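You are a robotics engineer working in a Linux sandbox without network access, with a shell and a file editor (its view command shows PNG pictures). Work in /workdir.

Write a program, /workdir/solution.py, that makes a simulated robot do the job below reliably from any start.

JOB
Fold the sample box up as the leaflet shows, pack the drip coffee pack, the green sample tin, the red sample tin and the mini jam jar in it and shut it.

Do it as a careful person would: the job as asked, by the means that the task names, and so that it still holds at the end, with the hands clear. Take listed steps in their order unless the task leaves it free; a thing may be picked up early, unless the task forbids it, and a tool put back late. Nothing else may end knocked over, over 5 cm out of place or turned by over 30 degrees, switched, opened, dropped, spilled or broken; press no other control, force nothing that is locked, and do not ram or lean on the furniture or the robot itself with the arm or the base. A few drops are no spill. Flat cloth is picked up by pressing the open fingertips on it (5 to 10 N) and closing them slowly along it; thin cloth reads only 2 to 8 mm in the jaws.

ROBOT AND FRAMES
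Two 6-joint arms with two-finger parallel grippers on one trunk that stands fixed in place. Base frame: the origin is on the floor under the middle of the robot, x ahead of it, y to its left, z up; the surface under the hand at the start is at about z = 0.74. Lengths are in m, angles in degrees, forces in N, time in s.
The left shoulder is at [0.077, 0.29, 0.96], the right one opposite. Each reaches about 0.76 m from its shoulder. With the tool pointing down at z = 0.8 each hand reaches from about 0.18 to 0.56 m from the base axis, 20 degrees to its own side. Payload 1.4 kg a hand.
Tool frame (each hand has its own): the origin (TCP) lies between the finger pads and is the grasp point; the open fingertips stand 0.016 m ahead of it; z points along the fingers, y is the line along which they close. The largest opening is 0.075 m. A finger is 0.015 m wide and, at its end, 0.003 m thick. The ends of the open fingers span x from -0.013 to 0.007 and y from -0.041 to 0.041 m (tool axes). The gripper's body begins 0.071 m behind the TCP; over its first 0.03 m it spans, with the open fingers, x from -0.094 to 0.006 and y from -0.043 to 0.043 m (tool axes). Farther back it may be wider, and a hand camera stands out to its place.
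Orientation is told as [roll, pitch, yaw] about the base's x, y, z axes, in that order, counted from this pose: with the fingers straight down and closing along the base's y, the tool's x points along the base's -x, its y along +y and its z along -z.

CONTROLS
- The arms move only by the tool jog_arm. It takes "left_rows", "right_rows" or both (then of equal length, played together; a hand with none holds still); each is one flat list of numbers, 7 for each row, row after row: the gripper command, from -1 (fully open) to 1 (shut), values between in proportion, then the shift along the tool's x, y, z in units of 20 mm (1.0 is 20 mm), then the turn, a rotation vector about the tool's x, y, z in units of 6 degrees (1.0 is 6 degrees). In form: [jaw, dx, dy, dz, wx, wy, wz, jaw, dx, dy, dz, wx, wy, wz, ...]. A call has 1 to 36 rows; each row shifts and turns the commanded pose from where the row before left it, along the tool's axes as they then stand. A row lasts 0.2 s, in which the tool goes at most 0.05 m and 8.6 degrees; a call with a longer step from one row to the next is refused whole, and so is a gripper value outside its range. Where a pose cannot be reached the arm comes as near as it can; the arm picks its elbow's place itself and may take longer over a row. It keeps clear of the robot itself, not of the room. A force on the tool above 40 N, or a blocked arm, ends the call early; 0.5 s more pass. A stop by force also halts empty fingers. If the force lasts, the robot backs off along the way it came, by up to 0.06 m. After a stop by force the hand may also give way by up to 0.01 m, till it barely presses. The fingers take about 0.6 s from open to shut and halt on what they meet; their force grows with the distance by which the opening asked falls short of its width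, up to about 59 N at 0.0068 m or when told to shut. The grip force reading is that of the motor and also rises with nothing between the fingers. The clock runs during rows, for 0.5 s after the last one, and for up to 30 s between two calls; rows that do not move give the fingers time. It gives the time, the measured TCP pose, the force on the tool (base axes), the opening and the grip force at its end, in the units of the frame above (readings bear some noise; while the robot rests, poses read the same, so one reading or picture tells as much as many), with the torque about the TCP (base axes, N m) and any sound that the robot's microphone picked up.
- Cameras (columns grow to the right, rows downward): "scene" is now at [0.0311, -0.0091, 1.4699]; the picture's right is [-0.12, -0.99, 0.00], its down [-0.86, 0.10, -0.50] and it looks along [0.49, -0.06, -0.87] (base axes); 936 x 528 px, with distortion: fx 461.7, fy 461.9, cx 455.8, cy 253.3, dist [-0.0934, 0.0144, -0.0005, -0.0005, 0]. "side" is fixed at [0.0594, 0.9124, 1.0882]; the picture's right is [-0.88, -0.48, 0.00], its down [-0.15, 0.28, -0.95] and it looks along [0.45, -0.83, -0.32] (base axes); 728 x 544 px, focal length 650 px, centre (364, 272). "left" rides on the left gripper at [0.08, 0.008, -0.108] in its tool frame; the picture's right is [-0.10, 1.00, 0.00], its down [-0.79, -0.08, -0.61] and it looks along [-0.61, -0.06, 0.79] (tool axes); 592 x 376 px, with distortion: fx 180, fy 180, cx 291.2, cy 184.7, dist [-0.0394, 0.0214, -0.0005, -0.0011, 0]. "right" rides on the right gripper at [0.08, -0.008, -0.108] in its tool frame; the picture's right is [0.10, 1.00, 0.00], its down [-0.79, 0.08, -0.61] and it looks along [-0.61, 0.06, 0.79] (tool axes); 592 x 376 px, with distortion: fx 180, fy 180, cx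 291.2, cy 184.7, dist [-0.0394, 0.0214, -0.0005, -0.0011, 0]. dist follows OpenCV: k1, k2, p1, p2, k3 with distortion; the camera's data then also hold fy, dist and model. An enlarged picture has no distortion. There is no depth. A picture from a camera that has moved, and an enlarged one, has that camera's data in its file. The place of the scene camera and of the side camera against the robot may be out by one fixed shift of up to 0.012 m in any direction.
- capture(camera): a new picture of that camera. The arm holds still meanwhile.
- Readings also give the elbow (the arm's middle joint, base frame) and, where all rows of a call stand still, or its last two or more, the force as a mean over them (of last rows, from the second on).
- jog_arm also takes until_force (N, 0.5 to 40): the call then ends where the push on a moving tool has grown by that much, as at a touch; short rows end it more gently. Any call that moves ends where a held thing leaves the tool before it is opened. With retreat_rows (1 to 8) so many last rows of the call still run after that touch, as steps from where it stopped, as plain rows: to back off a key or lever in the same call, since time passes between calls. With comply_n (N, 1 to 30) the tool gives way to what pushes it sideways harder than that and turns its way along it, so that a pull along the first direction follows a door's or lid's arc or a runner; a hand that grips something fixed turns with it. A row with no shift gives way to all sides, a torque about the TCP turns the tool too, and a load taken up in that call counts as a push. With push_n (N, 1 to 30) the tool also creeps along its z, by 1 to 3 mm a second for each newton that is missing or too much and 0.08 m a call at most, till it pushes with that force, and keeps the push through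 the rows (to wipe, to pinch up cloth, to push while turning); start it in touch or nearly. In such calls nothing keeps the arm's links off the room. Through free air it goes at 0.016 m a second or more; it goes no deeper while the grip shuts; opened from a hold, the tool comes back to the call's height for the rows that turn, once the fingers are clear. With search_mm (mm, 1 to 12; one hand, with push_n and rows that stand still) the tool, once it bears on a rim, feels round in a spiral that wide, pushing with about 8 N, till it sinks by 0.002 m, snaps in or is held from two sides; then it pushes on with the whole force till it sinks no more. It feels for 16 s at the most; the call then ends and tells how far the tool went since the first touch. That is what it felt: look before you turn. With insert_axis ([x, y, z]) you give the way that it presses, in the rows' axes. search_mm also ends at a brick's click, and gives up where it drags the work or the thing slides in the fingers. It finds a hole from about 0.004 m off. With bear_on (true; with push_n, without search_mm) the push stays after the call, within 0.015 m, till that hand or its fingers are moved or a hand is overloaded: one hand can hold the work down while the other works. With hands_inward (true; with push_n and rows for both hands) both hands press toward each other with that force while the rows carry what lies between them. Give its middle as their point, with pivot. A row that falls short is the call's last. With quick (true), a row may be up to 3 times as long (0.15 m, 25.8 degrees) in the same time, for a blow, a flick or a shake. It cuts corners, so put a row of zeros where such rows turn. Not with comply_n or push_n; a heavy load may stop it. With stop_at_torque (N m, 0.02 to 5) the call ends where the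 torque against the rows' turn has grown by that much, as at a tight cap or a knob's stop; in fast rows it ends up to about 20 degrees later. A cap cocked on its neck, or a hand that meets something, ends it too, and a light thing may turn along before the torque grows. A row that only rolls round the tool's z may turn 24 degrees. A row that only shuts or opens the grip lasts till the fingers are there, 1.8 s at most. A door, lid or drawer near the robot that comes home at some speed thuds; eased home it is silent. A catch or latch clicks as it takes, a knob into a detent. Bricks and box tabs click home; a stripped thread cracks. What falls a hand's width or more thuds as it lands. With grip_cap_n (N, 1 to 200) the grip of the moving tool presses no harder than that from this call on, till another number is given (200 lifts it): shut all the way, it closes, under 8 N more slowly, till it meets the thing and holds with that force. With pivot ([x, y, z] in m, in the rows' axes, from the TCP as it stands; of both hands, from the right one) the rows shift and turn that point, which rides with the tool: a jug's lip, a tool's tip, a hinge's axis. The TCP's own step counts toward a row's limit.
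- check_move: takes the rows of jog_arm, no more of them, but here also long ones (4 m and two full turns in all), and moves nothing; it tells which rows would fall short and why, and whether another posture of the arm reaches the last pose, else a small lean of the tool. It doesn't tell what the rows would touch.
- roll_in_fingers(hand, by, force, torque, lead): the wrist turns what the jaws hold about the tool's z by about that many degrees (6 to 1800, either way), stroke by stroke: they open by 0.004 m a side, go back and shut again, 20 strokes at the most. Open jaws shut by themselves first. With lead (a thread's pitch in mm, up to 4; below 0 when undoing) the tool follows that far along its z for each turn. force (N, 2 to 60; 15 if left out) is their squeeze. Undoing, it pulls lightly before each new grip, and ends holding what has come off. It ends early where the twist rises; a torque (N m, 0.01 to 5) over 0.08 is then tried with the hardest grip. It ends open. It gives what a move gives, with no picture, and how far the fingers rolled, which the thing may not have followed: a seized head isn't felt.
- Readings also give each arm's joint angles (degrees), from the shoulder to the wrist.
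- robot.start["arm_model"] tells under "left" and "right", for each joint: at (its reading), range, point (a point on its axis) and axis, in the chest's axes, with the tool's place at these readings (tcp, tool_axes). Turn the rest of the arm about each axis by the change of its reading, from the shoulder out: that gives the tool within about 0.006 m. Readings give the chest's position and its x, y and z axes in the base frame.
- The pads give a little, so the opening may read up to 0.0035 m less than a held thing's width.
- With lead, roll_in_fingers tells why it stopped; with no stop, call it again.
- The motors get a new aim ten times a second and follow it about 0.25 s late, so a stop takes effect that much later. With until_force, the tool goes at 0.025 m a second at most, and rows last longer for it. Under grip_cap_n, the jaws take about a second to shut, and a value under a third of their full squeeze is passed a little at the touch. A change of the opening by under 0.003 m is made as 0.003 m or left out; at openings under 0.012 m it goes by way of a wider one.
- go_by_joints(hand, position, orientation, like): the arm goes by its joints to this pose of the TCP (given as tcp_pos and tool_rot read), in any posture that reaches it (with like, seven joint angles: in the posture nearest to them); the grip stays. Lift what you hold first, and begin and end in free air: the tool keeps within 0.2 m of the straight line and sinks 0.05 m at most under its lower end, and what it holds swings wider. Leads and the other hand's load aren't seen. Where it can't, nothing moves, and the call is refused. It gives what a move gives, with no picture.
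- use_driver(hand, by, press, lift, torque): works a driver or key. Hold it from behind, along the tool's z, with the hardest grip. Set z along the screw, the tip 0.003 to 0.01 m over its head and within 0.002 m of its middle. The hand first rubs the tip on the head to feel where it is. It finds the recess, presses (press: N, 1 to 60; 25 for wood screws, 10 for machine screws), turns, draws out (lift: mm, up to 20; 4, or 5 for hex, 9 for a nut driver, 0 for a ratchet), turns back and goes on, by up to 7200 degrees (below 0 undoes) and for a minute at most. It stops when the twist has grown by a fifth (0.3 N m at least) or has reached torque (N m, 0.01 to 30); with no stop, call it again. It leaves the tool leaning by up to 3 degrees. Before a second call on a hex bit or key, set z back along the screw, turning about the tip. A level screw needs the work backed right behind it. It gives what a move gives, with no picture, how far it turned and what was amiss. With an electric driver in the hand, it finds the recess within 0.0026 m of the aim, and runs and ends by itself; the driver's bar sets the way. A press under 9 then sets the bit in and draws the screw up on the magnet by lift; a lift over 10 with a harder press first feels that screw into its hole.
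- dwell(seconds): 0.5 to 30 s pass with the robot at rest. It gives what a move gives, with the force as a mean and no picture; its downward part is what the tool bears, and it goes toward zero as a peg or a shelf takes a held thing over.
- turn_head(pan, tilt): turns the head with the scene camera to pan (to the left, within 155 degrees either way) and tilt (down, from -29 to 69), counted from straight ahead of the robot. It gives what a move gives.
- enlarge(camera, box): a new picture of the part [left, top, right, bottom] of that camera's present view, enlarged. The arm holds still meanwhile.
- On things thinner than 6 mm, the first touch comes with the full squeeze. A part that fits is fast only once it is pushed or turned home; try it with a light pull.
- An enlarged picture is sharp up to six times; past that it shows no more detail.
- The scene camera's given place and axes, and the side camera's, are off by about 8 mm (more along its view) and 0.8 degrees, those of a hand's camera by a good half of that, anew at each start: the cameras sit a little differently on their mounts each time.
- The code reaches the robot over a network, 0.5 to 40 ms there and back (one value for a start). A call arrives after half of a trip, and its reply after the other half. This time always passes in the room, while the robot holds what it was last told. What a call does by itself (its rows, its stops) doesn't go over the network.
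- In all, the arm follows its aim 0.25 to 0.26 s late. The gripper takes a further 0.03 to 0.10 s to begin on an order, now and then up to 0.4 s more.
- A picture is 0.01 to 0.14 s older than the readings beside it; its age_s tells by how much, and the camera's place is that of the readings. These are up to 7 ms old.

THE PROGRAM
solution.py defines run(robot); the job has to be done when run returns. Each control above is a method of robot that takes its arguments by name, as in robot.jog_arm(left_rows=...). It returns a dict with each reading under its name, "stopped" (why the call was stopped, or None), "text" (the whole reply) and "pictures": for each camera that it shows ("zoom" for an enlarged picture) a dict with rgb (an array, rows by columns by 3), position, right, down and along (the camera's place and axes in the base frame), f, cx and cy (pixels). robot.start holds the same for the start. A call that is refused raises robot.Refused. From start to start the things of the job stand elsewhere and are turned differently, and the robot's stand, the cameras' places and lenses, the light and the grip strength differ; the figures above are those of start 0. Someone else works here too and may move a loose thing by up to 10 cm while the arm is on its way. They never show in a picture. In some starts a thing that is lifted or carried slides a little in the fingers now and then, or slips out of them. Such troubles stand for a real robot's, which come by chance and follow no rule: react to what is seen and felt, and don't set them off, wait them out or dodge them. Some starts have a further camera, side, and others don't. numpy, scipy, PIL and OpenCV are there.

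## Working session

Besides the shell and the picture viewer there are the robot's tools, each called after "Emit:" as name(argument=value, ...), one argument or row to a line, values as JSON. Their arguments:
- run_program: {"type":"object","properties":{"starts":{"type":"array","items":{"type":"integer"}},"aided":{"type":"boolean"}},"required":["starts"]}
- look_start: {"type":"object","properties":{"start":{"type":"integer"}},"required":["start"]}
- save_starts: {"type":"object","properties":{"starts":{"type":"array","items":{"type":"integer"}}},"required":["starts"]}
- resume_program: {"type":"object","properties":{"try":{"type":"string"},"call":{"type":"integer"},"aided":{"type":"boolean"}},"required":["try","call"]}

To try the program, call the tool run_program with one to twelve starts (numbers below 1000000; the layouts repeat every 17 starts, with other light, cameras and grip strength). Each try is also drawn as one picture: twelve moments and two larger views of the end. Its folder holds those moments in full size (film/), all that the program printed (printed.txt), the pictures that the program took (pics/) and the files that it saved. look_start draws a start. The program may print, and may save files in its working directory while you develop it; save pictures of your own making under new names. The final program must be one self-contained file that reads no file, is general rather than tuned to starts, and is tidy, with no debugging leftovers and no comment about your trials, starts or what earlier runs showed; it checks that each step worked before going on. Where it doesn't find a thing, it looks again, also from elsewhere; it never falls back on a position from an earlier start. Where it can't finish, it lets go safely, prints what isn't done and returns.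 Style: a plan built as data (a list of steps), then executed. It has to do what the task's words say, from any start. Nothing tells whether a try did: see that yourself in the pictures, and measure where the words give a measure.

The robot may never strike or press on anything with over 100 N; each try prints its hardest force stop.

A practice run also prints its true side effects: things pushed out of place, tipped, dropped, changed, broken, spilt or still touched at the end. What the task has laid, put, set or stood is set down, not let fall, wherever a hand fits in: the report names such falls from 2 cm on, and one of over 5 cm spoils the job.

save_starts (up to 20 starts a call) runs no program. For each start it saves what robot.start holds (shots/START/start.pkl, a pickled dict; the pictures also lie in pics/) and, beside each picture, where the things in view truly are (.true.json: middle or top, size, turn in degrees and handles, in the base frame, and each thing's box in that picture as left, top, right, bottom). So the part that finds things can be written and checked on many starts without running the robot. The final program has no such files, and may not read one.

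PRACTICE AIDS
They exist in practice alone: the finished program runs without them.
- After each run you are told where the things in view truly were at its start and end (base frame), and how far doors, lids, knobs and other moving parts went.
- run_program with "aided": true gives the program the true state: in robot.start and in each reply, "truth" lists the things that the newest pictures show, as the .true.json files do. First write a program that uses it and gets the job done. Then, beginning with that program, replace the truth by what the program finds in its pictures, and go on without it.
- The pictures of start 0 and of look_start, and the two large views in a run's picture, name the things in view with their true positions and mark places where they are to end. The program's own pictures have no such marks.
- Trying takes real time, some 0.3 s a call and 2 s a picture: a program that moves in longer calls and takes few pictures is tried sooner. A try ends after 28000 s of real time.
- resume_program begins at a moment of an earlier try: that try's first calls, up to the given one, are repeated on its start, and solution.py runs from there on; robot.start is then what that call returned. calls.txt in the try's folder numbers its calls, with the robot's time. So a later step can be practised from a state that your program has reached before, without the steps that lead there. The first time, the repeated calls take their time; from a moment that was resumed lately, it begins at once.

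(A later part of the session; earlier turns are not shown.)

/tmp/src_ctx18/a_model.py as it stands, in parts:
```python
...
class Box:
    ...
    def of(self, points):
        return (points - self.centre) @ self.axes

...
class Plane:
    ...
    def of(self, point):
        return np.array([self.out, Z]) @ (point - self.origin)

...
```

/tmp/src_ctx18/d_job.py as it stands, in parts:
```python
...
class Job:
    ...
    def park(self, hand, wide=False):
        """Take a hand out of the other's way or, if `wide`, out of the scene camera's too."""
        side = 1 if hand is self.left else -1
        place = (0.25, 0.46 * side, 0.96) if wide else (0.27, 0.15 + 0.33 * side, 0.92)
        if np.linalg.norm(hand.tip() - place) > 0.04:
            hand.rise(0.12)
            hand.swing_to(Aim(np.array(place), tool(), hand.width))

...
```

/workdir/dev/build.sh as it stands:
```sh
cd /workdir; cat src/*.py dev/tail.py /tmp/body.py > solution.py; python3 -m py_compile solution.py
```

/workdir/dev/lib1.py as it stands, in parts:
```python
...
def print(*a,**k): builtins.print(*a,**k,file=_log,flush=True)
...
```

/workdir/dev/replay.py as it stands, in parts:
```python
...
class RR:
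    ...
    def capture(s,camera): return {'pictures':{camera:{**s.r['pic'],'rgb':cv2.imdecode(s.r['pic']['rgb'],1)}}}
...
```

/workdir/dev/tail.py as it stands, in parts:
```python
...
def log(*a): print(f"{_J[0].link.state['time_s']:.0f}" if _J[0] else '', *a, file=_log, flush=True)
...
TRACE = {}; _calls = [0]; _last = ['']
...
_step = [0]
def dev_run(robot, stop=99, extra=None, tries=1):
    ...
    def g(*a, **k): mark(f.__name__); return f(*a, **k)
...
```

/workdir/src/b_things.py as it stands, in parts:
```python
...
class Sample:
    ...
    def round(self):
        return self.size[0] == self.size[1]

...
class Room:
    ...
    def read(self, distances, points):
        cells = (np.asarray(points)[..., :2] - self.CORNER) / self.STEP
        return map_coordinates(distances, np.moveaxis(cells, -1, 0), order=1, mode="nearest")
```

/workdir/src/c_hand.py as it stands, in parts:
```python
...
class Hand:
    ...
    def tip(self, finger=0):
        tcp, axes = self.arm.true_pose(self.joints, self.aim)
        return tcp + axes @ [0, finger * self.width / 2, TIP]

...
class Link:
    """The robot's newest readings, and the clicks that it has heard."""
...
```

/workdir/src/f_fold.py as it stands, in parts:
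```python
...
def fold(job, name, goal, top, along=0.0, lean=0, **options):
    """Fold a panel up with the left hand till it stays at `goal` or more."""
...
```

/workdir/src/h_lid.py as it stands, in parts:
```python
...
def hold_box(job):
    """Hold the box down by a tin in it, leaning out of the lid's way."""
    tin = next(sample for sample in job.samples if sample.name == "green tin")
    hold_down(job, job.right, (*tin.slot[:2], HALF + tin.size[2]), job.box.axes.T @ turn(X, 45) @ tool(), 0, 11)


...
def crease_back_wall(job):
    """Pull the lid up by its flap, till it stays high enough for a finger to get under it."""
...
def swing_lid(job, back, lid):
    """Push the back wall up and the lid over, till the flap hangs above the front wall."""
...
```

View /tmp/v.png

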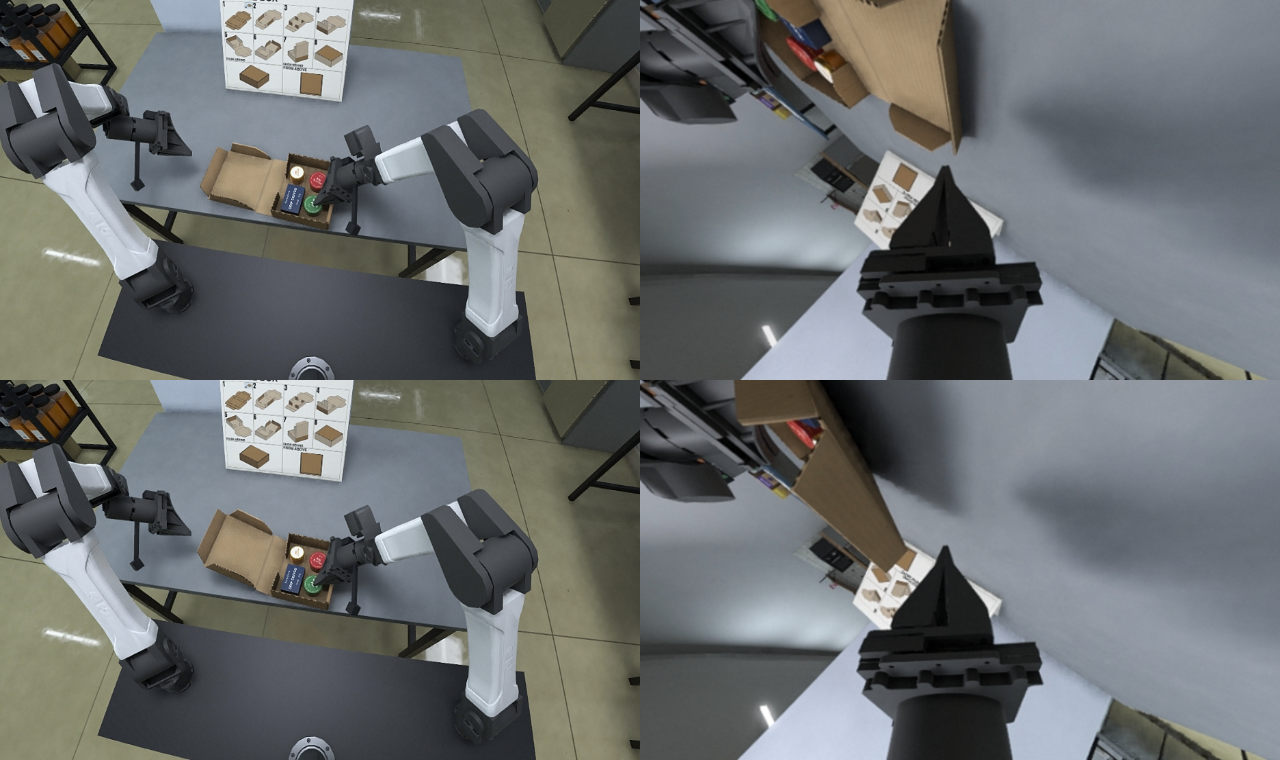

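```bash
cd /workdir; cat > /tmp/body.py <<'E'
TRACE['shut the lid']=('B Lid Fl',[0,1,2])
def extra(J):
    _f = Link.call
    def c(self, control, **kw):
        r = _f(self, control, **kw)
        if control in ('jog_arm','go_by_joints'):
            self.robot.capture(camera='scene'); _calls[0]+=1
            log('        j', J.left.joints, [k for k in r if 'reach' in k], r['left_wrist_force'], r['right_wrist_force'], (J.box.of(J.right.tip())*1000).round())
        return r
    Link.call = c
    _step[0]='shut the lid'
    J.park(J.right); hold_box(J)
    log('joints', J.left.joints, J.left.arm.offsets, J.left.arm.shift*1000)
    a=crease_back_wall(J); log(a)
    swing_lid(J,*a)
def run(robot): dev_run(robot, stop=23, extra=extra)
E
sh dev/build.sh; cat src/f_fold.py | sed -n 1,159p
```

```text
# ------------------------------------------------------------------ folding the panels

def span(length, inset, angle, roll):
    """Opening at which the outer finger holds a panel at an angle, the inner one `inset` inside its crease."""
    if angle - roll < 90:
        return length * cos(angle - roll) + inset * cos(roll) + HALF
    return (inset * sin(angle) + HALF) / sin(angle - roll)


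def stroke(hand, plane, length, angle, lean, top, last_roll=40, dwell=5, press=22):
    """Bend a panel up by one stroke, to `top` at the most.

    The inner finger pins the card beside the crease.  The outer one closes on the panel's
    edge and lifts it as the hand rolls about the inner fingertip."""
    flat = angle < 13
    angle = 0 if flat else angle
    grip = 15 if flat else 12
    roll = first_roll = -2.3 if flat else np.interp(angle, [13, 35, 70], [-0.5, 1, 12])
    inset = min(0.045, (OPEN - 0.0055 - length * cos(angle - roll)) / cos(roll))
    aim = Aim(plane.at(-inset, HALF), plane.axes(roll, lean), OPEN, -plane.outer)
    hand.insist(aim.raised(0.008))
    hand.settle()

    def pressing(force, share):
        return hand.bearable(aim.but(force=-force * Z, torque=np.cross(share * OPEN * plane.out, -force * Z), rows=2))

    hand.insist(pressing(7, 0.5), pressing(press + 2, 0.5 * flat))
    hand.trim = np.zeros(6)
    aim = aim.but(tip=hand.tip(aim.finger))
    inset = np.clip(-plane.of(aim.tip)[0], inset - 0.004, inset + 0.002)
    hand.insist(pressing(press + 2, 0.5 * flat).but(width=span(length, inset, angle, roll), squeeze=0.008, rows=4), rest=3, grip=grip)
    if flat:
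        inset = np.clip(hand.width - length - HALF, inset - 0.006, inset)
    edge = length * sin(angle - roll) - inset * sin(roll)

    def bending(roll, angle, least):
        width = span(length, inset, angle, roll)
        return hand.bearable(aim.but(axes=plane.axes(roll, lean), width=width, force=-press * Z,
                                     squeeze=np.clip(width - least, 0, 0.007)))

    aims = []
    for roll in first_roll + (last_roll - first_roll) * np.array([0.17, 0.34, 0.5, 0.64, 0.77, 0.89, 1]):
        angle = np.clip(roll + np.degrees(np.arcsin(min(1, (inset * sin(roll) + edge) / length))), angle, roll + 75)
        aims.append(bending(roll, min(angle, top), span(length, inset, top, roll)))
        if angle > top - 8 or aims[-1].force[2] > -14 or not hand.solve(aims[-1].but(axes=plane.axes(roll + 6, lean))):
            break
    if hand.move(*aims, step=0.02, swing=8, grip=grip) and (angle - roll > 42 or angle > top - 8):
        least = span(length, inset, top, roll)
        hand.move(*[bending(roll, a, least - 0.003) for a in np.linspace(min(angle, top), top, 6)[1:]], step=0.02, rest=2, grip=18)
        if dwell and hand.width < least + 0.004:
            hand.link.wait(dwell)
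    width, back = hand.width, max(first_roll, 4)
    aim = aim.but(tip=hand.tip(aim.finger))
    opening = [aim.but(axes=plane.axes(roll - (roll - back) * k / 8, lean), width=width + (OPEN - width) * k / 4, force=-11 * Z)
               for k in range(1, 5)]
    aim = aim.but(axes=plane.axes(back, lean))
    hand.insist(*opening, aim.but(force=-8 * Z), aim, aim.raised(0.008), step=0.02, rest=0)


def fold(job, name, goal, top, along=0.0, lean=0, **options):
    """Fold a panel up with the left hand till it stays at `goal` or more."""
    def over(box):
        plane = Plane(box, name, along)
        return Aim(plane.at(0.005, 0.075), plane.axes(0, lean))

    moved = False
    for _ in range(16):
        job.watch(job.left, over, {name: (0, 110)})
        if job.box.angle[name] >= goal:
            return
        moved = not moved and bring_back(job)
        if not moved:
            stroke(job.left, Plane(job.box, name, along), length_of(name), job.box.angle[name], lean, top, **options)
    raise Trouble(f"the {name} does not stay up")


def hold_down(job, hand, place, axes, width, force=20):
    """Press the card to the table, so that the other hand can work on it."""
    def landing(box):
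        return Aim(box.at(*place), box.axes @ axes, width)

    job.watch(hand, lambda box: landing(box).raised(0.075))
    if bring_back(job):
        job.watch(hand, lambda box: landing(box).raised(0.075))
    aim = landing(job.box)
    hand.insist(aim.raised(0.01), aim.but(force=-4 * Z, rows=2))
    if np.linalg.norm(hand.tip() - aim.tip) > 0.025:
        raise Trouble("the hand does not get down to hold the box")
    hand.insist(hand.bearable(aim.but(tip=hand.tip(), force=-force * Z)), step=0.015)


def hold_base(job):
    hold_down(job, job.left, (0.025, 0.02, HALF), turn(X, -8) @ tool(0, -15, 0), 0.012)


def fold_ear(job, side, end, goal):
    """Sweep an ear in with one finger; a back ear is then pinched flat to its wall, to set it."""
    name, s, e = f"{side} {end} ear", 1 if side == "right" else -1, 1 if end == "back" else -1
    hand = job.left if end == "back" else job.right
    sweeping = turn(Y, 6 * s) @ tool(0, -30 * (e < 0), 90)
    pinching = turn(X, -16) @ tool(0, 0, 90)

    def aim(box, out, inward, axes=sweeping, finger=-s, width=0.045, push=(0, 0), height=0.01, **more):
        """`out` runs from the ear's crease along its wall, `inward` toward the box's middle."""
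        lead = 0 if axes is pinching else 0.0065 if e > 0 else 0.016
        return Aim(box.at(s * (0.0865 - inward), e * (0.076 + lead + out), height), box.axes @ axes, width, finger,
                   box.axes @ [-s * push[1], e * push[0], 0], **more)

    for attempt in range(5):
        job.watch(hand, lambda box: aim(box, 0.034, -0.02, height=0.075), {name: (0, 130 if attempt or job.box.angle[name] > 20 else 20)})
        angle, at = job.box.angle[name], partial(aim, job.box)
        if angle >= goal:
            return
        if angle < 45 or end == "front":
            hand.insist(at(0.034, -0.02, height=0.013))
            hand.settle(0.004)
            hand.trim = np.zeros(6)
            arc = [at(*0.034 * ray(a), push=2.2 * ray(a + 90)) for a in range(15, 91, 15)]
            hand.move(at(0.034, -0.005), *arc, at(-0.006, 0.034, push=(-2.2, 0)), at(-0.019, 0.031, push=(-2.4, 0)), step=0.02)
            if end == "front":
                job.link.wait(5)
            hand.insist(at(-0.002, 0.034, push=(-1.2, 0)), at(0.012, 0.034, push=(-0.5, 0)), at(0.028, 0.03), step=0.025, rest=0)
        if end == "back":
            at = partial(at, axes=pinching, finger=s, width=0.055, height=0.014)
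            hand.insist(at(0.042, 0.032))
            hand.settle(0.004)
            hand.trim = np.zeros(6)
            hand.move(at(0.01, 0.03, push=(-2, 0)), at(-0.02, 0.03, push=(-2.5, 0)), step=0.02)
            hand.move(at(-0.02, 0.028, width=0.034, push=(-2, 0), rows=2), at(-0.02, 0.012, width=0.014, push=(-1, 0), rows=3), rest=4, grip=10)
            job.link.wait(5)
            hand.insist(at(-0.02, 0.03, rows=3), at(0.022, 0.03), rest=0)
        hand.let_go()
    raise Trouble(f"the {name} does not stay in")


def fold_back_ears(job):
    hold_down(job, job.right, (0, -0.15 if job.box.angle["front wall"] < 20 else -0.035, HALF), tool(0, -28, 90), OPEN)
    for side in ("right", "left"):
        fold_ear(job, side, "back", 85)
    job.right.let_go()


def check_back_ears(job):
    """Fold the back ears in again if a hand has pushed them out, for they would stop the back wall."""
    ears = dict.fromkeys(("left back ear", "right back ear"), (60, 112))
    job.watch(job.left, lambda box: Aim(box.at(0, 0.11, 0.085), box.axes @ tool(0, 0, 90)), ears)
    if min(job.box.angle[name] for name in ears) < 85:
        fold_back_ears(job)
        job.park(job.right)


def fold_front_ears(job):
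    hold_base(job)
    for side in ("right", "left"):
        fold_ear(job, side, "front", 60)
    job.left.let_go()
    job.park(job.right)
```

Emit:
resume_program(
  try="145_start53",
  call=864,
  aided=true,
)

```text
start 53: the program ran to its end; ended at 1151 s after 67 calls; force stops 0; side effects: sb box lid is still touched; picture: runs/146_start53/film.png
truly, at the start (base frame, m): sample box middle [0.479, 0.123, 0.741], turned -27.0 degrees; drip coffee pack middle [0.489, -0.297, 0.754], turned 61.0 degrees; sample box inside top [0.48, 0.124, 0.743], turned -27.0 degrees; sample tin middle [0.624, -0.115, 0.754], turned -159.0 degrees; sample tin middle [0.361, -0.121, 0.754], turned 11.0 degrees; mini jam jar middle [0.397, -0.198, 0.757], turned 133.0 degrees; sample box left front ear middle [0.332, 0.081, 0.741], turned to -0.0 degrees (shut 90.0, open 0.0); sample box inner wall middle [0.405, -0.02, 0.741], turned to -0.0 degrees (shut 90.0, open 0.0); sample box wall top middle [0.418, 0.005, 0.741], turned to -0.0 degrees (shut 90.0, open 0.0); sample box left side middle [0.38, 0.174, 0.741], turned to 0.0 degrees (shut 90.0, open 0.0); sample box front wall middle [0.431, 0.03, 0.741], turned to -0.0 degrees (shut 90.0, open 0.0); sample box right front ear middle [0.53, -0.022, 0.741], turned to -0.0 degrees (shut 90.0, open 0.0); sample box left back ear middle [0.428, 0.266, 0.741], turned to 0.0 degrees (shut 90.0, open 0.0); sample box back wall middle [0.527, 0.215, 0.741], turned to -0.0 degrees (shut 90.0, open 0.0); sample box right side middle [0.579, 0.071, 0.741], turned to 0.0 degrees (shut 90.0, open 0.0)
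truly, at the end (base frame, m): sample box middle [0.378, 0.03, 0.741], turned -3.0 degrees; drip coffee pack middle [0.346, 0.064, 0.757], turned -3.0 degrees; sample box inside top [0.378, 0.032, 0.743], turned -3.0 degrees; sample tin middle [0.339, 0.005, 0.757], turned -147.0 degrees; sample tin middle [0.411, 0.004, 0.757], turned 68.0 degrees; mini jam jar middle [0.42, 0.068, 0.76], turned -169.0 degrees; sample box lid middle [0.379, 0.06, 0.848], turned to 40.3 degrees (shut 90.0, open 0.0); sample box wall top middle [0.374, -0.046, 0.792], turned to 80.2 degrees (shut 90.0, open 0.0); sample box left lid wing middle [0.297, 0.047, 0.837], turned to 90.7 degrees (shut 90.0, open 0.0); sample box left front ear middle [0.317, -0.043, 0.767], turned to 89.6 degrees (shut 90.0, open 0.0); sample box back wall middle [0.382, 0.109, 0.767], turned to 90.7 degrees (shut 90.0, open 0.0); sample box front wall middle [0.374, -0.049, 0.767], turned to 89.5 degrees (shut 90.0, open 0.0); sample box inner wall middle [0.374, -0.042, 0.768], turned to 98.9 degrees (shut 90.0, open 0.0); sample box lid flap middle [0.376, -0.009, 0.902], turned to 51.7 degrees (shut 90.0, open 0.0); sample box right lid wing middle [0.463, 0.04, 0.837], turned to 82.6 degrees (shut 90.0, open 0.0); sample box left back ear middle [0.322, 0.106, 0.767], turned to 94.3 degrees (shut 90.0, open 0.0)
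truly, parts that move: sample box left front ear turns from 90 (shut) to 0 (open) degrees: -0 at the start, -0.7 to 131.1 on the way, 89.6 at the end; sample box inner wall turns from 90 (shut) to 0 (open) degrees: -0 at the start, -1.8 to 111 on the way, 98.9 at the end; sample box wall top turns from 90 (shut) to 0 (open) degrees: -0 at the start, -0.2 to 98.1 on the way, 80.2 at the end; sample box left side turns from 90 (shut) to 0 (open) degrees: 0 at the start, -0.1 to 134.6 on the way, 88.7 at the end; sample box front wall turns from 90 (shut) to 0 (open) degrees: -0 at the start, -0.1 to 92.8 on the way, 89.5 at the end; sample box right front ear turns from 90 (shut) to 0 (open) degrees: -0 at the start, -0.1 to 133.4 on the way, 89.6 at the end; sample box left back ear turns from 90 (shut) to 0 (open) degrees: 0 at the start, -0.7 to 160.8 on the way, 94.3 at the end; sample box back wall turns from 90 (shut) to 0 (open) degrees: -0 at the start, -0.7 to 90.7 on the way, 90.7 at the end
```

```bash
cd /workdir; cut -c1-200 runs/146_start53/log.txt
```

```text
1083 resumed /workdir/runs/145_start53/steps.pkl shut the lid 0.3
1083 == 23 shut the lid (call 864, real 979) [0.375 0.074 y-6 t0 L=89 R=91 LFe=90 RFe=90 LBe=91 RBe=96 F=90 T=80 I=99 Fl=63 LW=91 RW=85]
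1084      r c [ 10  38 120] [ 69  38 120] w60 g0 [12  0] 0 B=0 Lid=-0 Fl=63
1084         j [-30.2  18.9  93.8  76.   90.7 -34.3] [] [-0.7, 1.0, -0.5] [-5.8, -5.3, -1.3] [ 39.  38. 120.]
1086         j [-30.2  18.9  93.8  76.   90.7 -34.3] [] [-0.6, -0.7, -0.7] [3.7, 1.6, 0.9] [ -68. -260.  179.]
1087         j [-30.2  18.9  93.8  76.   90.7 -34.3] [] [-1.1, 0.3, 0.2] [-1.5, -1.2, 1.1] [-33. -25. 108.]
1091      r c [-34 -25 106]  w0 g0 [12  0] 0 B=0 Lid=-0 Fl=63
1091         j [-30.2  18.9  93.8  76.   90.7 -34.3] [] [-0.8, 0.2, 0.6] [0.5, -0.5, -0.4] [-34. -25. 106.]
1091   fit [-1.8 -1.6] 0 err [-13.5  -1.2] 0.5 RBe=87/96 (0.1s)
1093      r c [-35 -26  33]  w0 g0 [14  1] 0 B=0 Lid=-0 Fl=63
1093         j [-30.2  18.9  93.8  76.   90.7 -34.3] [] [-0.5, 0.0, 0.1] [-0.8, -1.9, 4.7] [-35. -26.  33.]
1095      r c [-33 -26  34]  w0 g0 [14  1] 0 B=0 Lid=-0 Fl=63
1095         j [-30.2  18.9  93.8  76.   90.7 -34.3] [] [-0.1, -0.2, 0.1] [0.5, -0.2, 11.7] [-33. -26.  34.]
1095 joints [-30.2  18.9  93.8  76.   90.7 -34.3] [-0.4 -1.8  1.  -8.4 -0.6  3.6] [-45.    1.9   2. ]
1096         j [-32.5  40.6  92.6  54.7  43.4 -31.3] [] [0.0, -1.1, 1.1] [0.6, 1.3, 9.6] [-34. -26.  34.]
1101      l c [  1 335  90]  w0 g0 [14  1] 0 B=0 Lid=-0 Fl=63
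1101         j [-32.7  40.9  91.8  55.   43.  -31.6] [] [-0.4, -0.6, 0.4] [1.1, 1.2, 12.0] [-34. -26.  34.]
1101   fit [2.  1.4] 0 err [-11.6   0.1] 0.5 B=1/0 Lid=-0/-0 RBe=87/96 (0.9s)
1103      l c [  1 324  53] [  0 298  68] w30 g0 [12  0] 0 B=0 Lid=-0 Fl=63
1103         j [-23.5  45.8  84.6  61.6  58.6 -31. ] [] [-5.0, -3.3, 0.8] [0.5, 1.9, 11.6] [-36. -27.  34.]
1105      l c [  2 303  15] [  2 277  30] w30 g0 [12  0] 0 B=0 Lid=-0 Fl=63
1105         j [-20.8  47.8  90.6  51.8  58.8 -27.6] [] [0.9, 0.8, 1.3] [0.2, 0.0, 10.7] [-36. -27.  34.]
1106      l c [  0 301  12] [  0 275  27] w30 g0 [12  0] 0 B=0 Lid=-0 Fl=63
1106         j [-20.7  48.3  90.6  51.8  58.8 -27.4] [] [-0.6, -0.2, 1.0] [0.7, 0.2, 11.2] [-36. -27.  34.]
1109      l c [  0 289  18] [  0 286  19] w3 g14 [12  0] 0 B=0 Lid=-0 Fl=60
1109         j [-20.6  48.4  90.7  51.6  58.8 -27.4] [] [-0.2, 0.7, -0.6] [1.5, 0.5, 10.5] [-36. -27.  34.]
1112      l c [  1 140 205] [  1 138 203] w3 g15 [12  0] 0 B=0 Lid=11 Fl=44
1112         j [ 28.6  13.5 100.3  54.8 123.6   6.2] [] [-3.7, 2.0, -4.4] [1.2, 0.9, 11.3] [-36. -28.  34.]
1120      l c [  0 290 180] [  0 231 190] w60 g0 [12  0] 0 B=0 Lid=10 Fl=51
1120         j [-10.2  15.6  97.2  57.4  75.8 -15.3] [] [2.2, -0.5, -0.6] [0.7, 0.1, 11.1] [-36. -28.  34.]
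1121         j [-32.6  40.8  91.8  54.7  43.3 -31. ] [] [1.0, 1.1, -0.3] [1.5, -0.1, 10.5] [-37. -27.  34.]
1125      l c [  0 335  90]  w0 g45 [12  0] 0 B=0 Lid=10 Fl=51
1125         j [-32.9  41.2  91.3  55.3  43.  -31.4] [] [0.8, 1.6, 0.9] [-0.7, 0.4, 11.0] [-36. -27.  34.]
1125   fit [-3.1  4.1] 0 err [-14.6   4.2] 0.6 B=27/0 Lid=-2/10 RBe=88/96 (0.9s)
1125 (np.float64(27.250590144460944), np.float64(-2.311642237494565))
1128      l c [  1 252  23]  w0 g46 [15 -4] 0 B=0 Lid=-0 Fl=51
1128         j [-25.8  45.2 108.6  29.2  36.9 -19.6] [] [0.8, 0.3, -1.0] [0.0, 0.7, 10.7] [-33. -31.  34.]
1131      l c [-2 70 88]  w0 g45 [15 -4] 0 B=91 Lid=13 Fl=51
1131         j [  4.2  21.8 132.   -0.7  50.   19.8] [] [0.9, 2.7, 0.7] [1.1, 1.2, 10.6] [-33. -31.  34.]
1137      l c [ -4  62 122]  w0 g46 [15 -4] 0 B=91 Lid=13 Fl=52
1137         j [  6.8  14.5 129.5   8.6  53.8  20. ] [] [1.1, 2.3, -1.3] [0.5, 0.4, 11.0] [-32. -31.  34.]
1138      l c [  0  47 171]  w0 g45 [15 -4] 0 B=91 Lid=14 Fl=52
1138         j [  9.4   8.8 123.3  19.1  55.5  22.9] [] [-1.9, 2.0, -2.0] [0.1, 1.2, 10.6] [-33. -31.  34.]
1139      l c [  0  26 170]  w0 g45 [15 -4] 0 B=91 Lid=23 Fl=52
1139         j [ 13.1   8.9 123.9  16.1  57.8  26.2] [] [1.7, 2.3, 1.7] [0.7, -0.4, 11.7] [-33. -31.  34.]
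1140      l c [  1  10 160]  w0 g45 [15 -4] 0 B=91 Lid=32 Fl=52
1140         j [ 15.7  10.6 125.4  11.   59.2  28.8] [] [0.8, 1.3, 2.5] [-0.2, 1.1, 10.7] [-33. -31.  34.]
1145      r c [ -23 -149   92]  w0 g0 [15 -4] 0 B=91 Lid=32 Fl=52
1145         j [ 15.8  10.6 125.5  11.   59.2  28.8] [] [1.5, 1.7, 1.8] [1.8, 1.3, -0.5] [ -23. -149.   92.]
1146      l c [  3  -2 139]  w0 g46 [ 17 -10] 0 B=91 Lid=40 Fl=52
1146         j [ 19.3  13.3 125.4   8.8  64.4  28.8] [] [-0.7, 1.5, 1.8] [1.5, 1.3, 0.1] [ -23. -150.   92.]
1147      l c [  3  -3 139]  w0 g45 [ 17 -11] 0 B=91 Lid=40 Fl=52
1147         j [ 19.4  13.4 125.9   7.6  64.4  29. ] [] [1.0, 2.5, 2.7] [2.0, 0.7, -1.3] [ -23. -150.   92.]
1148      l c [ 10 -11 125]  w0 g45 [ 21 -31] 0 B=91 Lid=40 Fl=52
1148         j [ 22.   15.4 126.8   2.7  69.   29.2] [] [-1.9, 3.4, 7.0] [1.8, -0.4, -0.8] [ -23. -150.   92.]
1149      l c [ 10 -10 124]  w0 g45 [ 21 -31] 0 B=91 Lid=40 Fl=52
1149         j [ 22.   14.8 129.   -0.6  69.4  29.3] [] [1.8, 1.5, 6.0] [1.7, 1.0, 0.0] [ -23. -150.   92.]
1150      l c [  7 -10 105]  w0 g45 [ 18 -48] 0 B=91 Lid=40 Fl=52
1150         j [ 23.8  16.7 130.1  -2.5  73.5  28.3] [] [1.1, 1.9, 6.5] [1.1, 0.6, -0.7] [ -23. -150.   92.]
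1150      l c [  6  -6 100]  w0 g46 [ 18 -48] 0 B=91 Lid=40 Fl=52
1150         j [ 23.7  16.9 130.3  -2.   74.4  28.1] [] [1.7, 0.6, 4.8] [0.8, 0.9, -0.2] [ -23. -150.   92.]
```

```bash
cd /workdir; python3 - <<'E'
import glob,re
for f in sorted(glob.glob('runs/1[2-4]*_start*/log.txt')):
    L=open(f).read().split('\n')
    for i,l in enumerate(L):
        if re.search(r'== \d+ shut the lid',l):
            t=int(l.split()[0]); g=lambda k,l=l:(re.search(r' '+k+r'=(-?\d+)',l) or [0,'-'])[1]
            nxt=[m for m in L[i+1:] if '==' in m or 'FAILED T' in m]
            e=nxt[0] if nxt else ''
            print(f[5:-8], 'L',g('L'),'LW',g('LW'),'| R',g('R'),'RW',g('RW'),'RBe',g('RBe'),'Fl',g('Fl'),'->', ('ok' if 'end' in e else 'FAIL' if 'FAILED' in e else '?'), int(e.split()[0])-t if e else '', g('LW',e), g('RW',e))
E
```

```text
140_start17 L 89 LW 83 | R 90 RW 84 RBe 94 Fl 63 -> ok 105 88 88
140_start23 L 89 LW 88 | R 89 RW 89 RBe 95 Fl 63 -> ok 109 88 89
140_start26 L 89 LW 87 | R 89 RW 90 RBe 94 Fl 63 -> ok 109 88 90
140_start27 L 89 LW 86 | R 89 RW 89 RBe 94 Fl 64 -> ok 102 88 89
140_start30 L 89 LW 87 | R 89 RW 88 RBe 93 Fl 65 -> ok 104 88 88
140_start31 L 89 LW 86 | R 90 RW 86 RBe 95 Fl 62 -> ok 108 88 88
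140_start32 L 89 LW 89 | R 90 RW 87 RBe 95 Fl 62 -> FAIL 162 89 87
140_start33 L 89 LW 87 | R 89 RW 91 RBe 95 Fl 66 -> ok 106 88 91
141_start32 L 89 LW 87 | R 90 RW 86 RBe 96 Fl 52 -> ok 125 88 88
141_start35 L 89 LW 86 | R 89 RW 89 RBe 93 Fl 66 -> ok 106 88 89
141_start36 L 89 LW 89 | R 90 RW 88 RBe 95 Fl 64 -> ok 108 89 88
141_start37 L 89 LW 82 | R 90 RW 90 RBe 94 Fl 62 -> ok 109 88 90
141_start38 L 89 LW 88 | R 90 RW 88 RBe 93 Fl 60 -> ok 108 88 88
141_start39 L 89 LW 85 | R 90 RW 88 RBe 94 Fl 61 -> ok 110 88 88
141_start41 L 89 LW 88 | R 89 RW 87 RBe 97 Fl 62 -> ok 127 88 88
141_start45 L 89 LW 88 | R 89 RW 89 RBe 94 Fl 62 -> ok 105 88 89
141_start46 L 89 LW 86 | R 89 RW 91 RBe 94 Fl 61 -> ok 104 88 91
145_start19 L 89 LW 84 | R 90 RW 84 RBe 93 Fl 63 -> FAIL 79 84 76
145_start19 L 89 LW 84 | R 90 RW 88 RBe 94 Fl 52 -> FAIL 133 84 88
145_start19 L 89 LW 92 | R 89 RW 88 RBe 94 Fl 51 -> FAIL 132 92 88
145_start34 L 89 LW 84 | R 90 RW 90 RBe 95 Fl 59 -> ok 112 88 90
145_start40 L 89 LW 88 | R 90 RW 88 RBe 95 Fl 62 -> ok 107 88 88
145_start42 L 89 LW 84 | R 89 RW 90 RBe 94 Fl 59 -> ok 109 88 90
145_start43 L 89 LW 86 | R 90 RW 90 RBe 96 Fl 61 -> ok 109 88 90
145_start44 L 89 LW 84 | R 89 RW 87 RBe 93 Fl 62 -> ok 106 88 88
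145_start47 L 89 LW 85 | R 90 RW 86 RBe 94 Fl 50 -> ok 121 88 88
145_start48 L 89 LW 88 | R 90 RW 89 RBe 95 Fl 65 -> ok 111 88 89
145_start49 L 89 LW 90 | R 89 RW 89 RBe 95 Fl 62 -> ok 104 90 89
145_start50 L 89 LW 89 | R 90 RW 91 RBe 93 Fl 63 -> ok 128 88 91
145_start53 L 89 LW 91 | R 91 RW 85 RBe 96 Fl 63 -> FAIL 85 91 82
145_start59 L 89 LW 85 | R 89 RW 87 RBe 94 Fl 64 -> ok 108 88 88
146_start53 L 89 LW 91 | R 91 RW 85 RBe 96 Fl 63 -> ?  - -
```

```bash
cd /workdir; sed -n '/== 17/,/== 19/p' runs/145_start53/log.txt | cut -c1-200 | head -20; sed -n '/== 17/,/== 19/p' runs/145_start19/log.txt | cut -c1-200 | head -14; ls runs/146_start53/pics | tail -12
```

```text
701 == 17 fold the right wing up (call 554, real 825) [0.374 0.069 y-7 t0 L=89 R=90 LFe=90 RFe=90 LBe=93 RBe=96 F=90 T=80 I=99 Fl=64]
704   fit [ 4.5 -0.4] 0 err [-8.8 -1.2] 0.2 RW=14/0 (0.3s)
717   fit [0.4 0.4] -0 err [-9.4 -0.8] 0.2 RW=14/0 (0.3s)
729   fit [-0.2 -0.7] -0 err [-9.6 -1.4] 0.1 RW=13/0 RBe=89/96 (0.3s)
741   fit [ 1.1 -0.1] -0 err [-9.5 -0.6] -0.1 RW=2/0 RBe=89/96 (0.3s)
753   fit [ 1.5 -0.3] -0 err [-9.  -0.9] -0.1 RW=18/13 RBe=89/96 (0.3s)
762    !! stopped in row 9 (left hand): the arm was blocked (hand on something outside) stroke
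767   fit [-4.4 -0.8] 1 err [-9.3 -0.7] -0.3 RW=27/28 RBe=88/96 (0.3s)
776    !! stopped in row 9 (left hand): the arm was blocked (hand on something outside) stroke
781   fit [-15.   -5.8] 4 err [-9.4 -0.5] -0.3 RW=36/37 RBe=88/96 (0.3s)
784   fit [-6.1  0.1] 0 err [-15.4  -0.4] -0.1 RBe=88/96 (0.6s)
799   fit FAILED [0.371 0.067 y-7 t0 L=89 R=90 LFe=90 RFe=90 LBe=92 RBe=96 F=90 T=80 I=99 Fl=63 RW=37]
801   fit [ 0.3 -5.5] 0 err [-5.2 -6.1] 0.3 RBe=88/96 (0.1s)
805   fit [-3.   4.5] -0 err [-8.2 -1.7] 0.2 RW=36/37 RBe=87/96 (0.3s)
816    !! stopped in row 9 (left hand): the arm was blocked (hand on something outside) stroke
821   fit [-11.9  -3.3] 5 err [-7.1 -0.9] 0.7 RW=51/54 RBe=87/96 (0.4s)
823   fit [-1.5  0.9] 0 err [-8.6 -0. ] 0.8 RW=52/54 RBe=87/96 (0.4s)
827   fit [ 5.3 -4. ] -0 err [-3.2 -4. ] 0.8 RBe=87/96 (0.1s)
838    !! row 6 (row 6: joint 4 at its end (1 is at the shoulder) steer_box
842   fit [-18.8   6.9] -0 err [-11.2  -1.7] 0.1 RBe=87/96 (0.1s)
831 == 17 fold the right wing up (call 664, real 977) [0.381 0.072 y-7 t0 L=89 R=90 LFe=90 RFe=90 LBe=93 RBe=93 F=90 T=81 I=98 Fl=63]
834   fit [ 5.6 -1.4] -0 err [-9.4 -8. ] 1.1 RW=5/0 (0.4s)
847   fit [2.4 0.3] -0 err [-9.  -7.7] 0.8 RW=8/14 (0.4s)
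858   fit [-1.1  0.5] 0 err [-8.1 -6.1] 0.9 RW=31/31 (0.4s)
868    !! stopped in row 9 (left hand): the arm was blocked (hand on something outside) stroke
872   fit [-16.4  -7.1] 5 err [-9.4 -6.2] 0.7 RW=36/38 (0.4s)
876   fit [-1.4 -1.5] -0 err [-10.9  -7.7] 0.7 RW=37/38 (0.4s)
878   fit [ 5.9 -4.4] 0 err [ -5.  -12.1] 0.9  (0.1s)
888    !! row 1 (row 1: joint 4 at its end (1 is at the shoulder) rise
889    !! row 1 (row 1: joint 4 at its end (1 is at the shoulder) rise
892   fit FAILED [0.371 0.075 y-7 t0 L=89 R=90 LFe=90 RFe=90 LBe=93 RBe=93 F=90 T=81 I=98 Fl=63 RW=38]
893   fit [-1.9 -0.1] 1 err [ -4.7 -10.8] 1.5  (0.1s)
898   fit [-4.8  3.1] -0 err [-9.5 -7.7] 1.4 RW=37/38 (0.3s)
911    !! stopped in row 7 (left hand): the arm was blocked (hand on something outside) stroke
980_scene.json
980_scene.png
982_scene.json
982_scene.png
984_scene.json
984_scene.png
986_scene.json
986_scene.png
988_scene.json
988_scene.png
990_scene.json
990_scene.png
```

```bash
cd /workdir; python3 - <<'E'
import glob,re
for f in sorted(glob.glob('runs/14[0-5]*_start*/log.txt')):
    T=open(f).read()
    for k in (17,18):
        m=re.search(r'(\d+) == %d fold.*?\n(.*?)(\d+) == %d'%(k,k+1),T,re.S)
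        if m: print(f[5:-8] if k==17 else '   ', int(m[3])-int(m[1]), 'blocked',m[2].count('blocked'), ' '.join(re.findall(r' %sW=(-?\d+/-?\d+)'%'RL'[k-17],m[2])), end='\n' if k==18 else ' | ')
E
sed -n '/== 18 fold/,$p' runs/145_start19/log.txt | awk '$1>1449' | cut -c1-190 | head -24
```

```text
140_start17 147 blocked 0 5/0 12/4 19/16 22/24 25/27 24/27 31/33 72/74 71/74 83/84 |     50 blocked 0 -1/0 7/8 32/32 83/83
140_start23 98 blocked 0 3/0 11/8 25/27 35/37 71/74 71/74 85/89 |     56 blocked 0 -1/0 26/27 81/82 88/88
140_start24 143 blocked 3 2/0 6/5 20/18 28/31 62/65 63/65 71/76 74/76 74/76 86/88 |     51 blocked 0 -1/0 8/9 33/34 86/86
140_start25 86 blocked 0 1/0 16/10 25/28 36/38 82/84 89/84 |     57 blocked 0 0/0 24/26 73/74 84/86
140_start26 143 blocked 2 1/0 17/15 21/22 20/22 21/22 33/34 39/41 39/41 39/41 68/71 89/90 |     38 blocked 0 1/1 28/29 87/87
140_start27 80 blocked 1 2/0 12/11 -1/29 32/34 61/63 86/89 |     37 blocked 0 -1/0 27/27 84/86
140_start28 93 blocked 2 3/0 17/16 31/33 59/63 59/63 59/63 85/90 |     38 blocked 0 -1/1 27/28 86/87
140_start30 99 blocked 0 3/0 17/15 27/30 39/41 40/41 80/82 85/88 |     36 blocked 0 -1/0 29/29 87/87
140_start31 94 blocked 0 4/0 13/10 26/28 34/37 71/74 71/74 84/86 |     54 blocked 0 -2/0 27/28 80/81 85/86
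140_start32 138 blocked 1 10/0 16/12 21/26 34/37 34/37 62/67 64/67 81/84 85/88 |     54 blocked 0 -1/0 23/24 81/82 93/89
140_start33 81 blocked 1 3/0 5/6 21/23 32/33 71/74 94/91 |     70 blocked 0 -0/0 8/9 6/9 30/30 87/87
141_start19 189 blocked 4 3/0 17/13 28/29 27/29 36/37 36/37 69/71 69/71 83/88 | 141_start32 206 blocked 2 7/0 7/0 7/0 7/0 7/0 7/0 7/0 11/0 16/13 26/30 25/30 35/38 35/38 74/78 82/84 84/86 |     36 blocked 0 -0/0 28/28 88/87
141_start35 87 blocked 0 4/0 11/5 8/25 34/35 82/84 84/89 |     39 blocked 0 -0/0 28/28 85/86
141_start36 138 blocked 1 5/0 14/10 24/25 33/35 34/35 34/35 71/74 79/81 84/88 |     90 blocked 0 2/0 -0/0 4/4 29/29 82/83 88/89
141_start37 102 blocked 0 1/0 4/5 20/18 29/30 71/73 70/73 88/90 |     63 blocked 0 -3/0 -3/1 7/10 31/32 82/82
141_start38 212 blocked 3 6/0 17/15 25/27 22/27 30/32 33/35 33/35 34/35 54/57 54/57 54/57 69/76 73/76 72/76 84/88 |     55 blocked 0 -1/0 22/24 79/80 88/88
141_start39 84 blocked 0 0/0 11/7 24/25 36/37 81/83 84/89 |     70 blocked 0 -2/0 7/8 7/8 34/32 84/85
141_start41 86 blocked 0 8/0 10/4 20/21 32/33 71/74 85/87 |     50 blocked 0 -2/0 8/10 32/33 88/88
141_start45 174 blocked 2 3/0 16/12 24/26 31/32 31/32 51/54 51/54 51/54 68/71 78/80 84/89 |     55 blocked 0 -2/0 26/27 81/82 87/88
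141_start46 83 blocked 0 3/0 13/9 17/19 30/32 80/83 93/91 |     55 blocked 0 -0/0 26/26 80/80 86/86
145_start19 254 blocked 5 5/0 8/14 31/31 36/38 37/38 37/38 67/70 67/69 76/77 75/77 78/81 81/81 82/84 |     61 blocked 0 0/1 2/1 27/28 83/84
145_start34 107 blocked 1 2/0 16/14 28/30 38/40 37/40 38/40 81/84 93/90 |     38 blocked 0 -1/0 27/28 84/84
145_start40 124 blocked 0 4/0 3/0 15/10 25/28 37/39 38/39 79/83 86/88 |     56 blocked 0 -0/0 25/27 80/81 87/88
145_start42 116 blocked 0 1/0 10/11 26/28 30/31 29/31 36/38 81/83 84/90 |     56 blocked 0 -1/0 -1/0 26/28 83/84
145_start43 119 blocked 0 4/0 16/14 26/28 37/39 36/39 77/80 87/90 |     40 blocked 0 -0/0 29/29 86/86
145_start44 132 blocked 2 2/0 13/9 3/26 27/29 35/37 36/37 62/64 62/64 85/87 |     37 blocked 0 -2/1 29/28 83/84
145_start47 133 blocked 0 3/0 3/0 13/9 23/25 31/32 38/40 39/40 68/71 84/86 |     38 blocked 0 1/1 30/30 84/85
145_start48 118 blocked 0 2/0 6/5 24/25 32/34 11/34 32/35 70/73 70/73 85/89 |     55 blocked 0 -3/0 20/23 73/74 88/88
145_start49 71 blocked 0 5/0 14/8 24/27 69/72 86/89 |     55 blocked 0 -1/0 25/27 79/80 93/90
145_start50 105 blocked 3 -1/0 16/13 32/33 44/47 45/47 45/47 74/76 93/91 |     57 blocked 0 -1/0 28/29 80/81 93/89
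145_start53 193 blocked 3 14/0 14/0 13/0 2/0 18/13 27/28 36/37 36/37 51/54 52/54 52/54 82/85 |     87 blocked 0 1/1 0/1 26/27 81/82 91/91
145_start59 119 blocked 0 2/0 11/8 20/22 26/28 33/35 32/35 77/80 84/87 |     58 blocked 0 0/0 26/26 80/81 84/85
1452   fit [-6.4 -0.2] -0 err [-16.1  -6. ] 1.2 I=106/98 LW=84/84 (0.4s)
1452 == 19 pack the coffee pack (call 1156, real 1605) [0.377 0.070 y-5 t0 L=89 R=90 LFe=90 RFe=90 LBe=93 RBe=94 F=90 T=81 I=98 Lid=4 Fl=52 LW=84 RW=88]
1458   fit [1.1 0.2] 0 err [-15.   -5.8] 1.5 I=106/98 (0.1s)
1458 == 20 pack the green tin (call 1163, real 1610) [0.377 0.070 y-5 t0 L=89 R=90 LFe=90 RFe=90 LBe=93 RBe=94 F=90 T=81 I=98 Lid=4 Fl=52 LW=84 RW=88]
1461   fit [ 0.6 -2.1] -0 err [-14.4  -7.9] 1.5 I=107/98 (0.1s)
1461   green tin 0.96 [323.4  55.6] moved [-2.7 16.2] err [-85.6  12.6] z0.758 t0
1461 == 21 pack the red tin (call 1168, real 1613) [0.377 0.070 y-5 t0 L=89 R=90 LFe=90 RFe=90 LBe=93 RBe=94 F=90 T=81 I=98 Lid=4 Fl=52 LW=84 RW=88]
1463   fit [-0.4 -0. ] 0 err [-14.8  -7.9] 1.5 I=107/98 (0.1s)
1463 == 22 pack the jam jar (call 1173, real 1616) [0.377 0.070 y-5 t0 L=89 R=90 LFe=90 RFe=90 LBe=93 RBe=94 F=90 T=81 I=98 Lid=4 Fl=52 LW=84 RW=88]
1465   fit [0.1 1.5] -0 err [-14.7  -6.4] 1.5 I=106/98 (0.1s)
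1465 == 23 shut the lid (call 1178, real 1619) [0.377 0.070 y-5 t0 L=89 R=90 LFe=90 RFe=90 LBe=93 RBe=94 F=90 T=81 I=98 Lid=4 Fl=52 LW=84 RW=88]
1474   fit [-2.  2.] 0 err [-16.7  -4.4] 1.6 I=107/98 (0.1s)
1484   fit [ 1.3 -0.4] -0 err [-15.4  -4.8] 1.4 I=107/98 B=1/1 Lid=5/4 (1.1s)
1508   fit [-1.3  2.6] 1 err [-15.8  -4.2] 1.2 I=107/98 B=12/1 Lid=8/18 (1.0s)
1532   fit [-0.4  0. ] -0 err [-16.1  -4.2] 1.2 I=107/98 B=11/1 Lid=9/18 (0.9s)
1556   fit [ 0.3 -0.7] -0 err [-15.9  -4.9] 1.1 I=107/98 B=11/1 Lid=9/18 (0.9s)
1580   fit [-0.2  0.1] -0 err [-16.   -4.8] 1.1 I=107/98 B=12/1 Lid=8/19 (0.9s)
1598 FAILED Trouble('the back wall does not come up') [('shut_lid', 1950), ('crease_back_wall', 1872)] [0.376 0.072 y-4 t0 L=89 R=90 LFe=90 RFe=90 LBe=93 RBe=94 F=90 T=81 I=98 Lid=18 Fl=51 L
1606 == 13 lay the lid flat (call 1244, real 1809) [0.376 0.072 y-4 t0 L=89 R=90 LFe=90 RFe=90 LBe=93 RBe=94 F=90 T=81 I=98 B=11 Lid=9 Fl=51 LW=84 RW=88]
1614   fit [-0.3  0.7] -0 err [-16.4  -4.1] 1.0 I=107/98 B=11/11 Lid=9/9 (0.9s)
1632   fit [ 1.2 -1.7] -0 err [-15.2  -5.8] 1.0 I=107/98 B=2/1 Lid=4/4 (0.9s)
1632 == 14 set the box for packing (call 1259, real 1831) [0.376 0.072 y-4 t0 L=89 R=90 LFe=90 RFe=90 LBe=93 RBe=94 F=90 T=81 I=98 Lid=4 Fl=51 LW=84 RW=88]
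1635   fit [-12.    7.4] 0 err [-27.2   1.6] 1.0 I=107/98 (0.1s)
1647    !! row 1 (row 1: joint 4 at its end (1 is at the shoulder) rise
```

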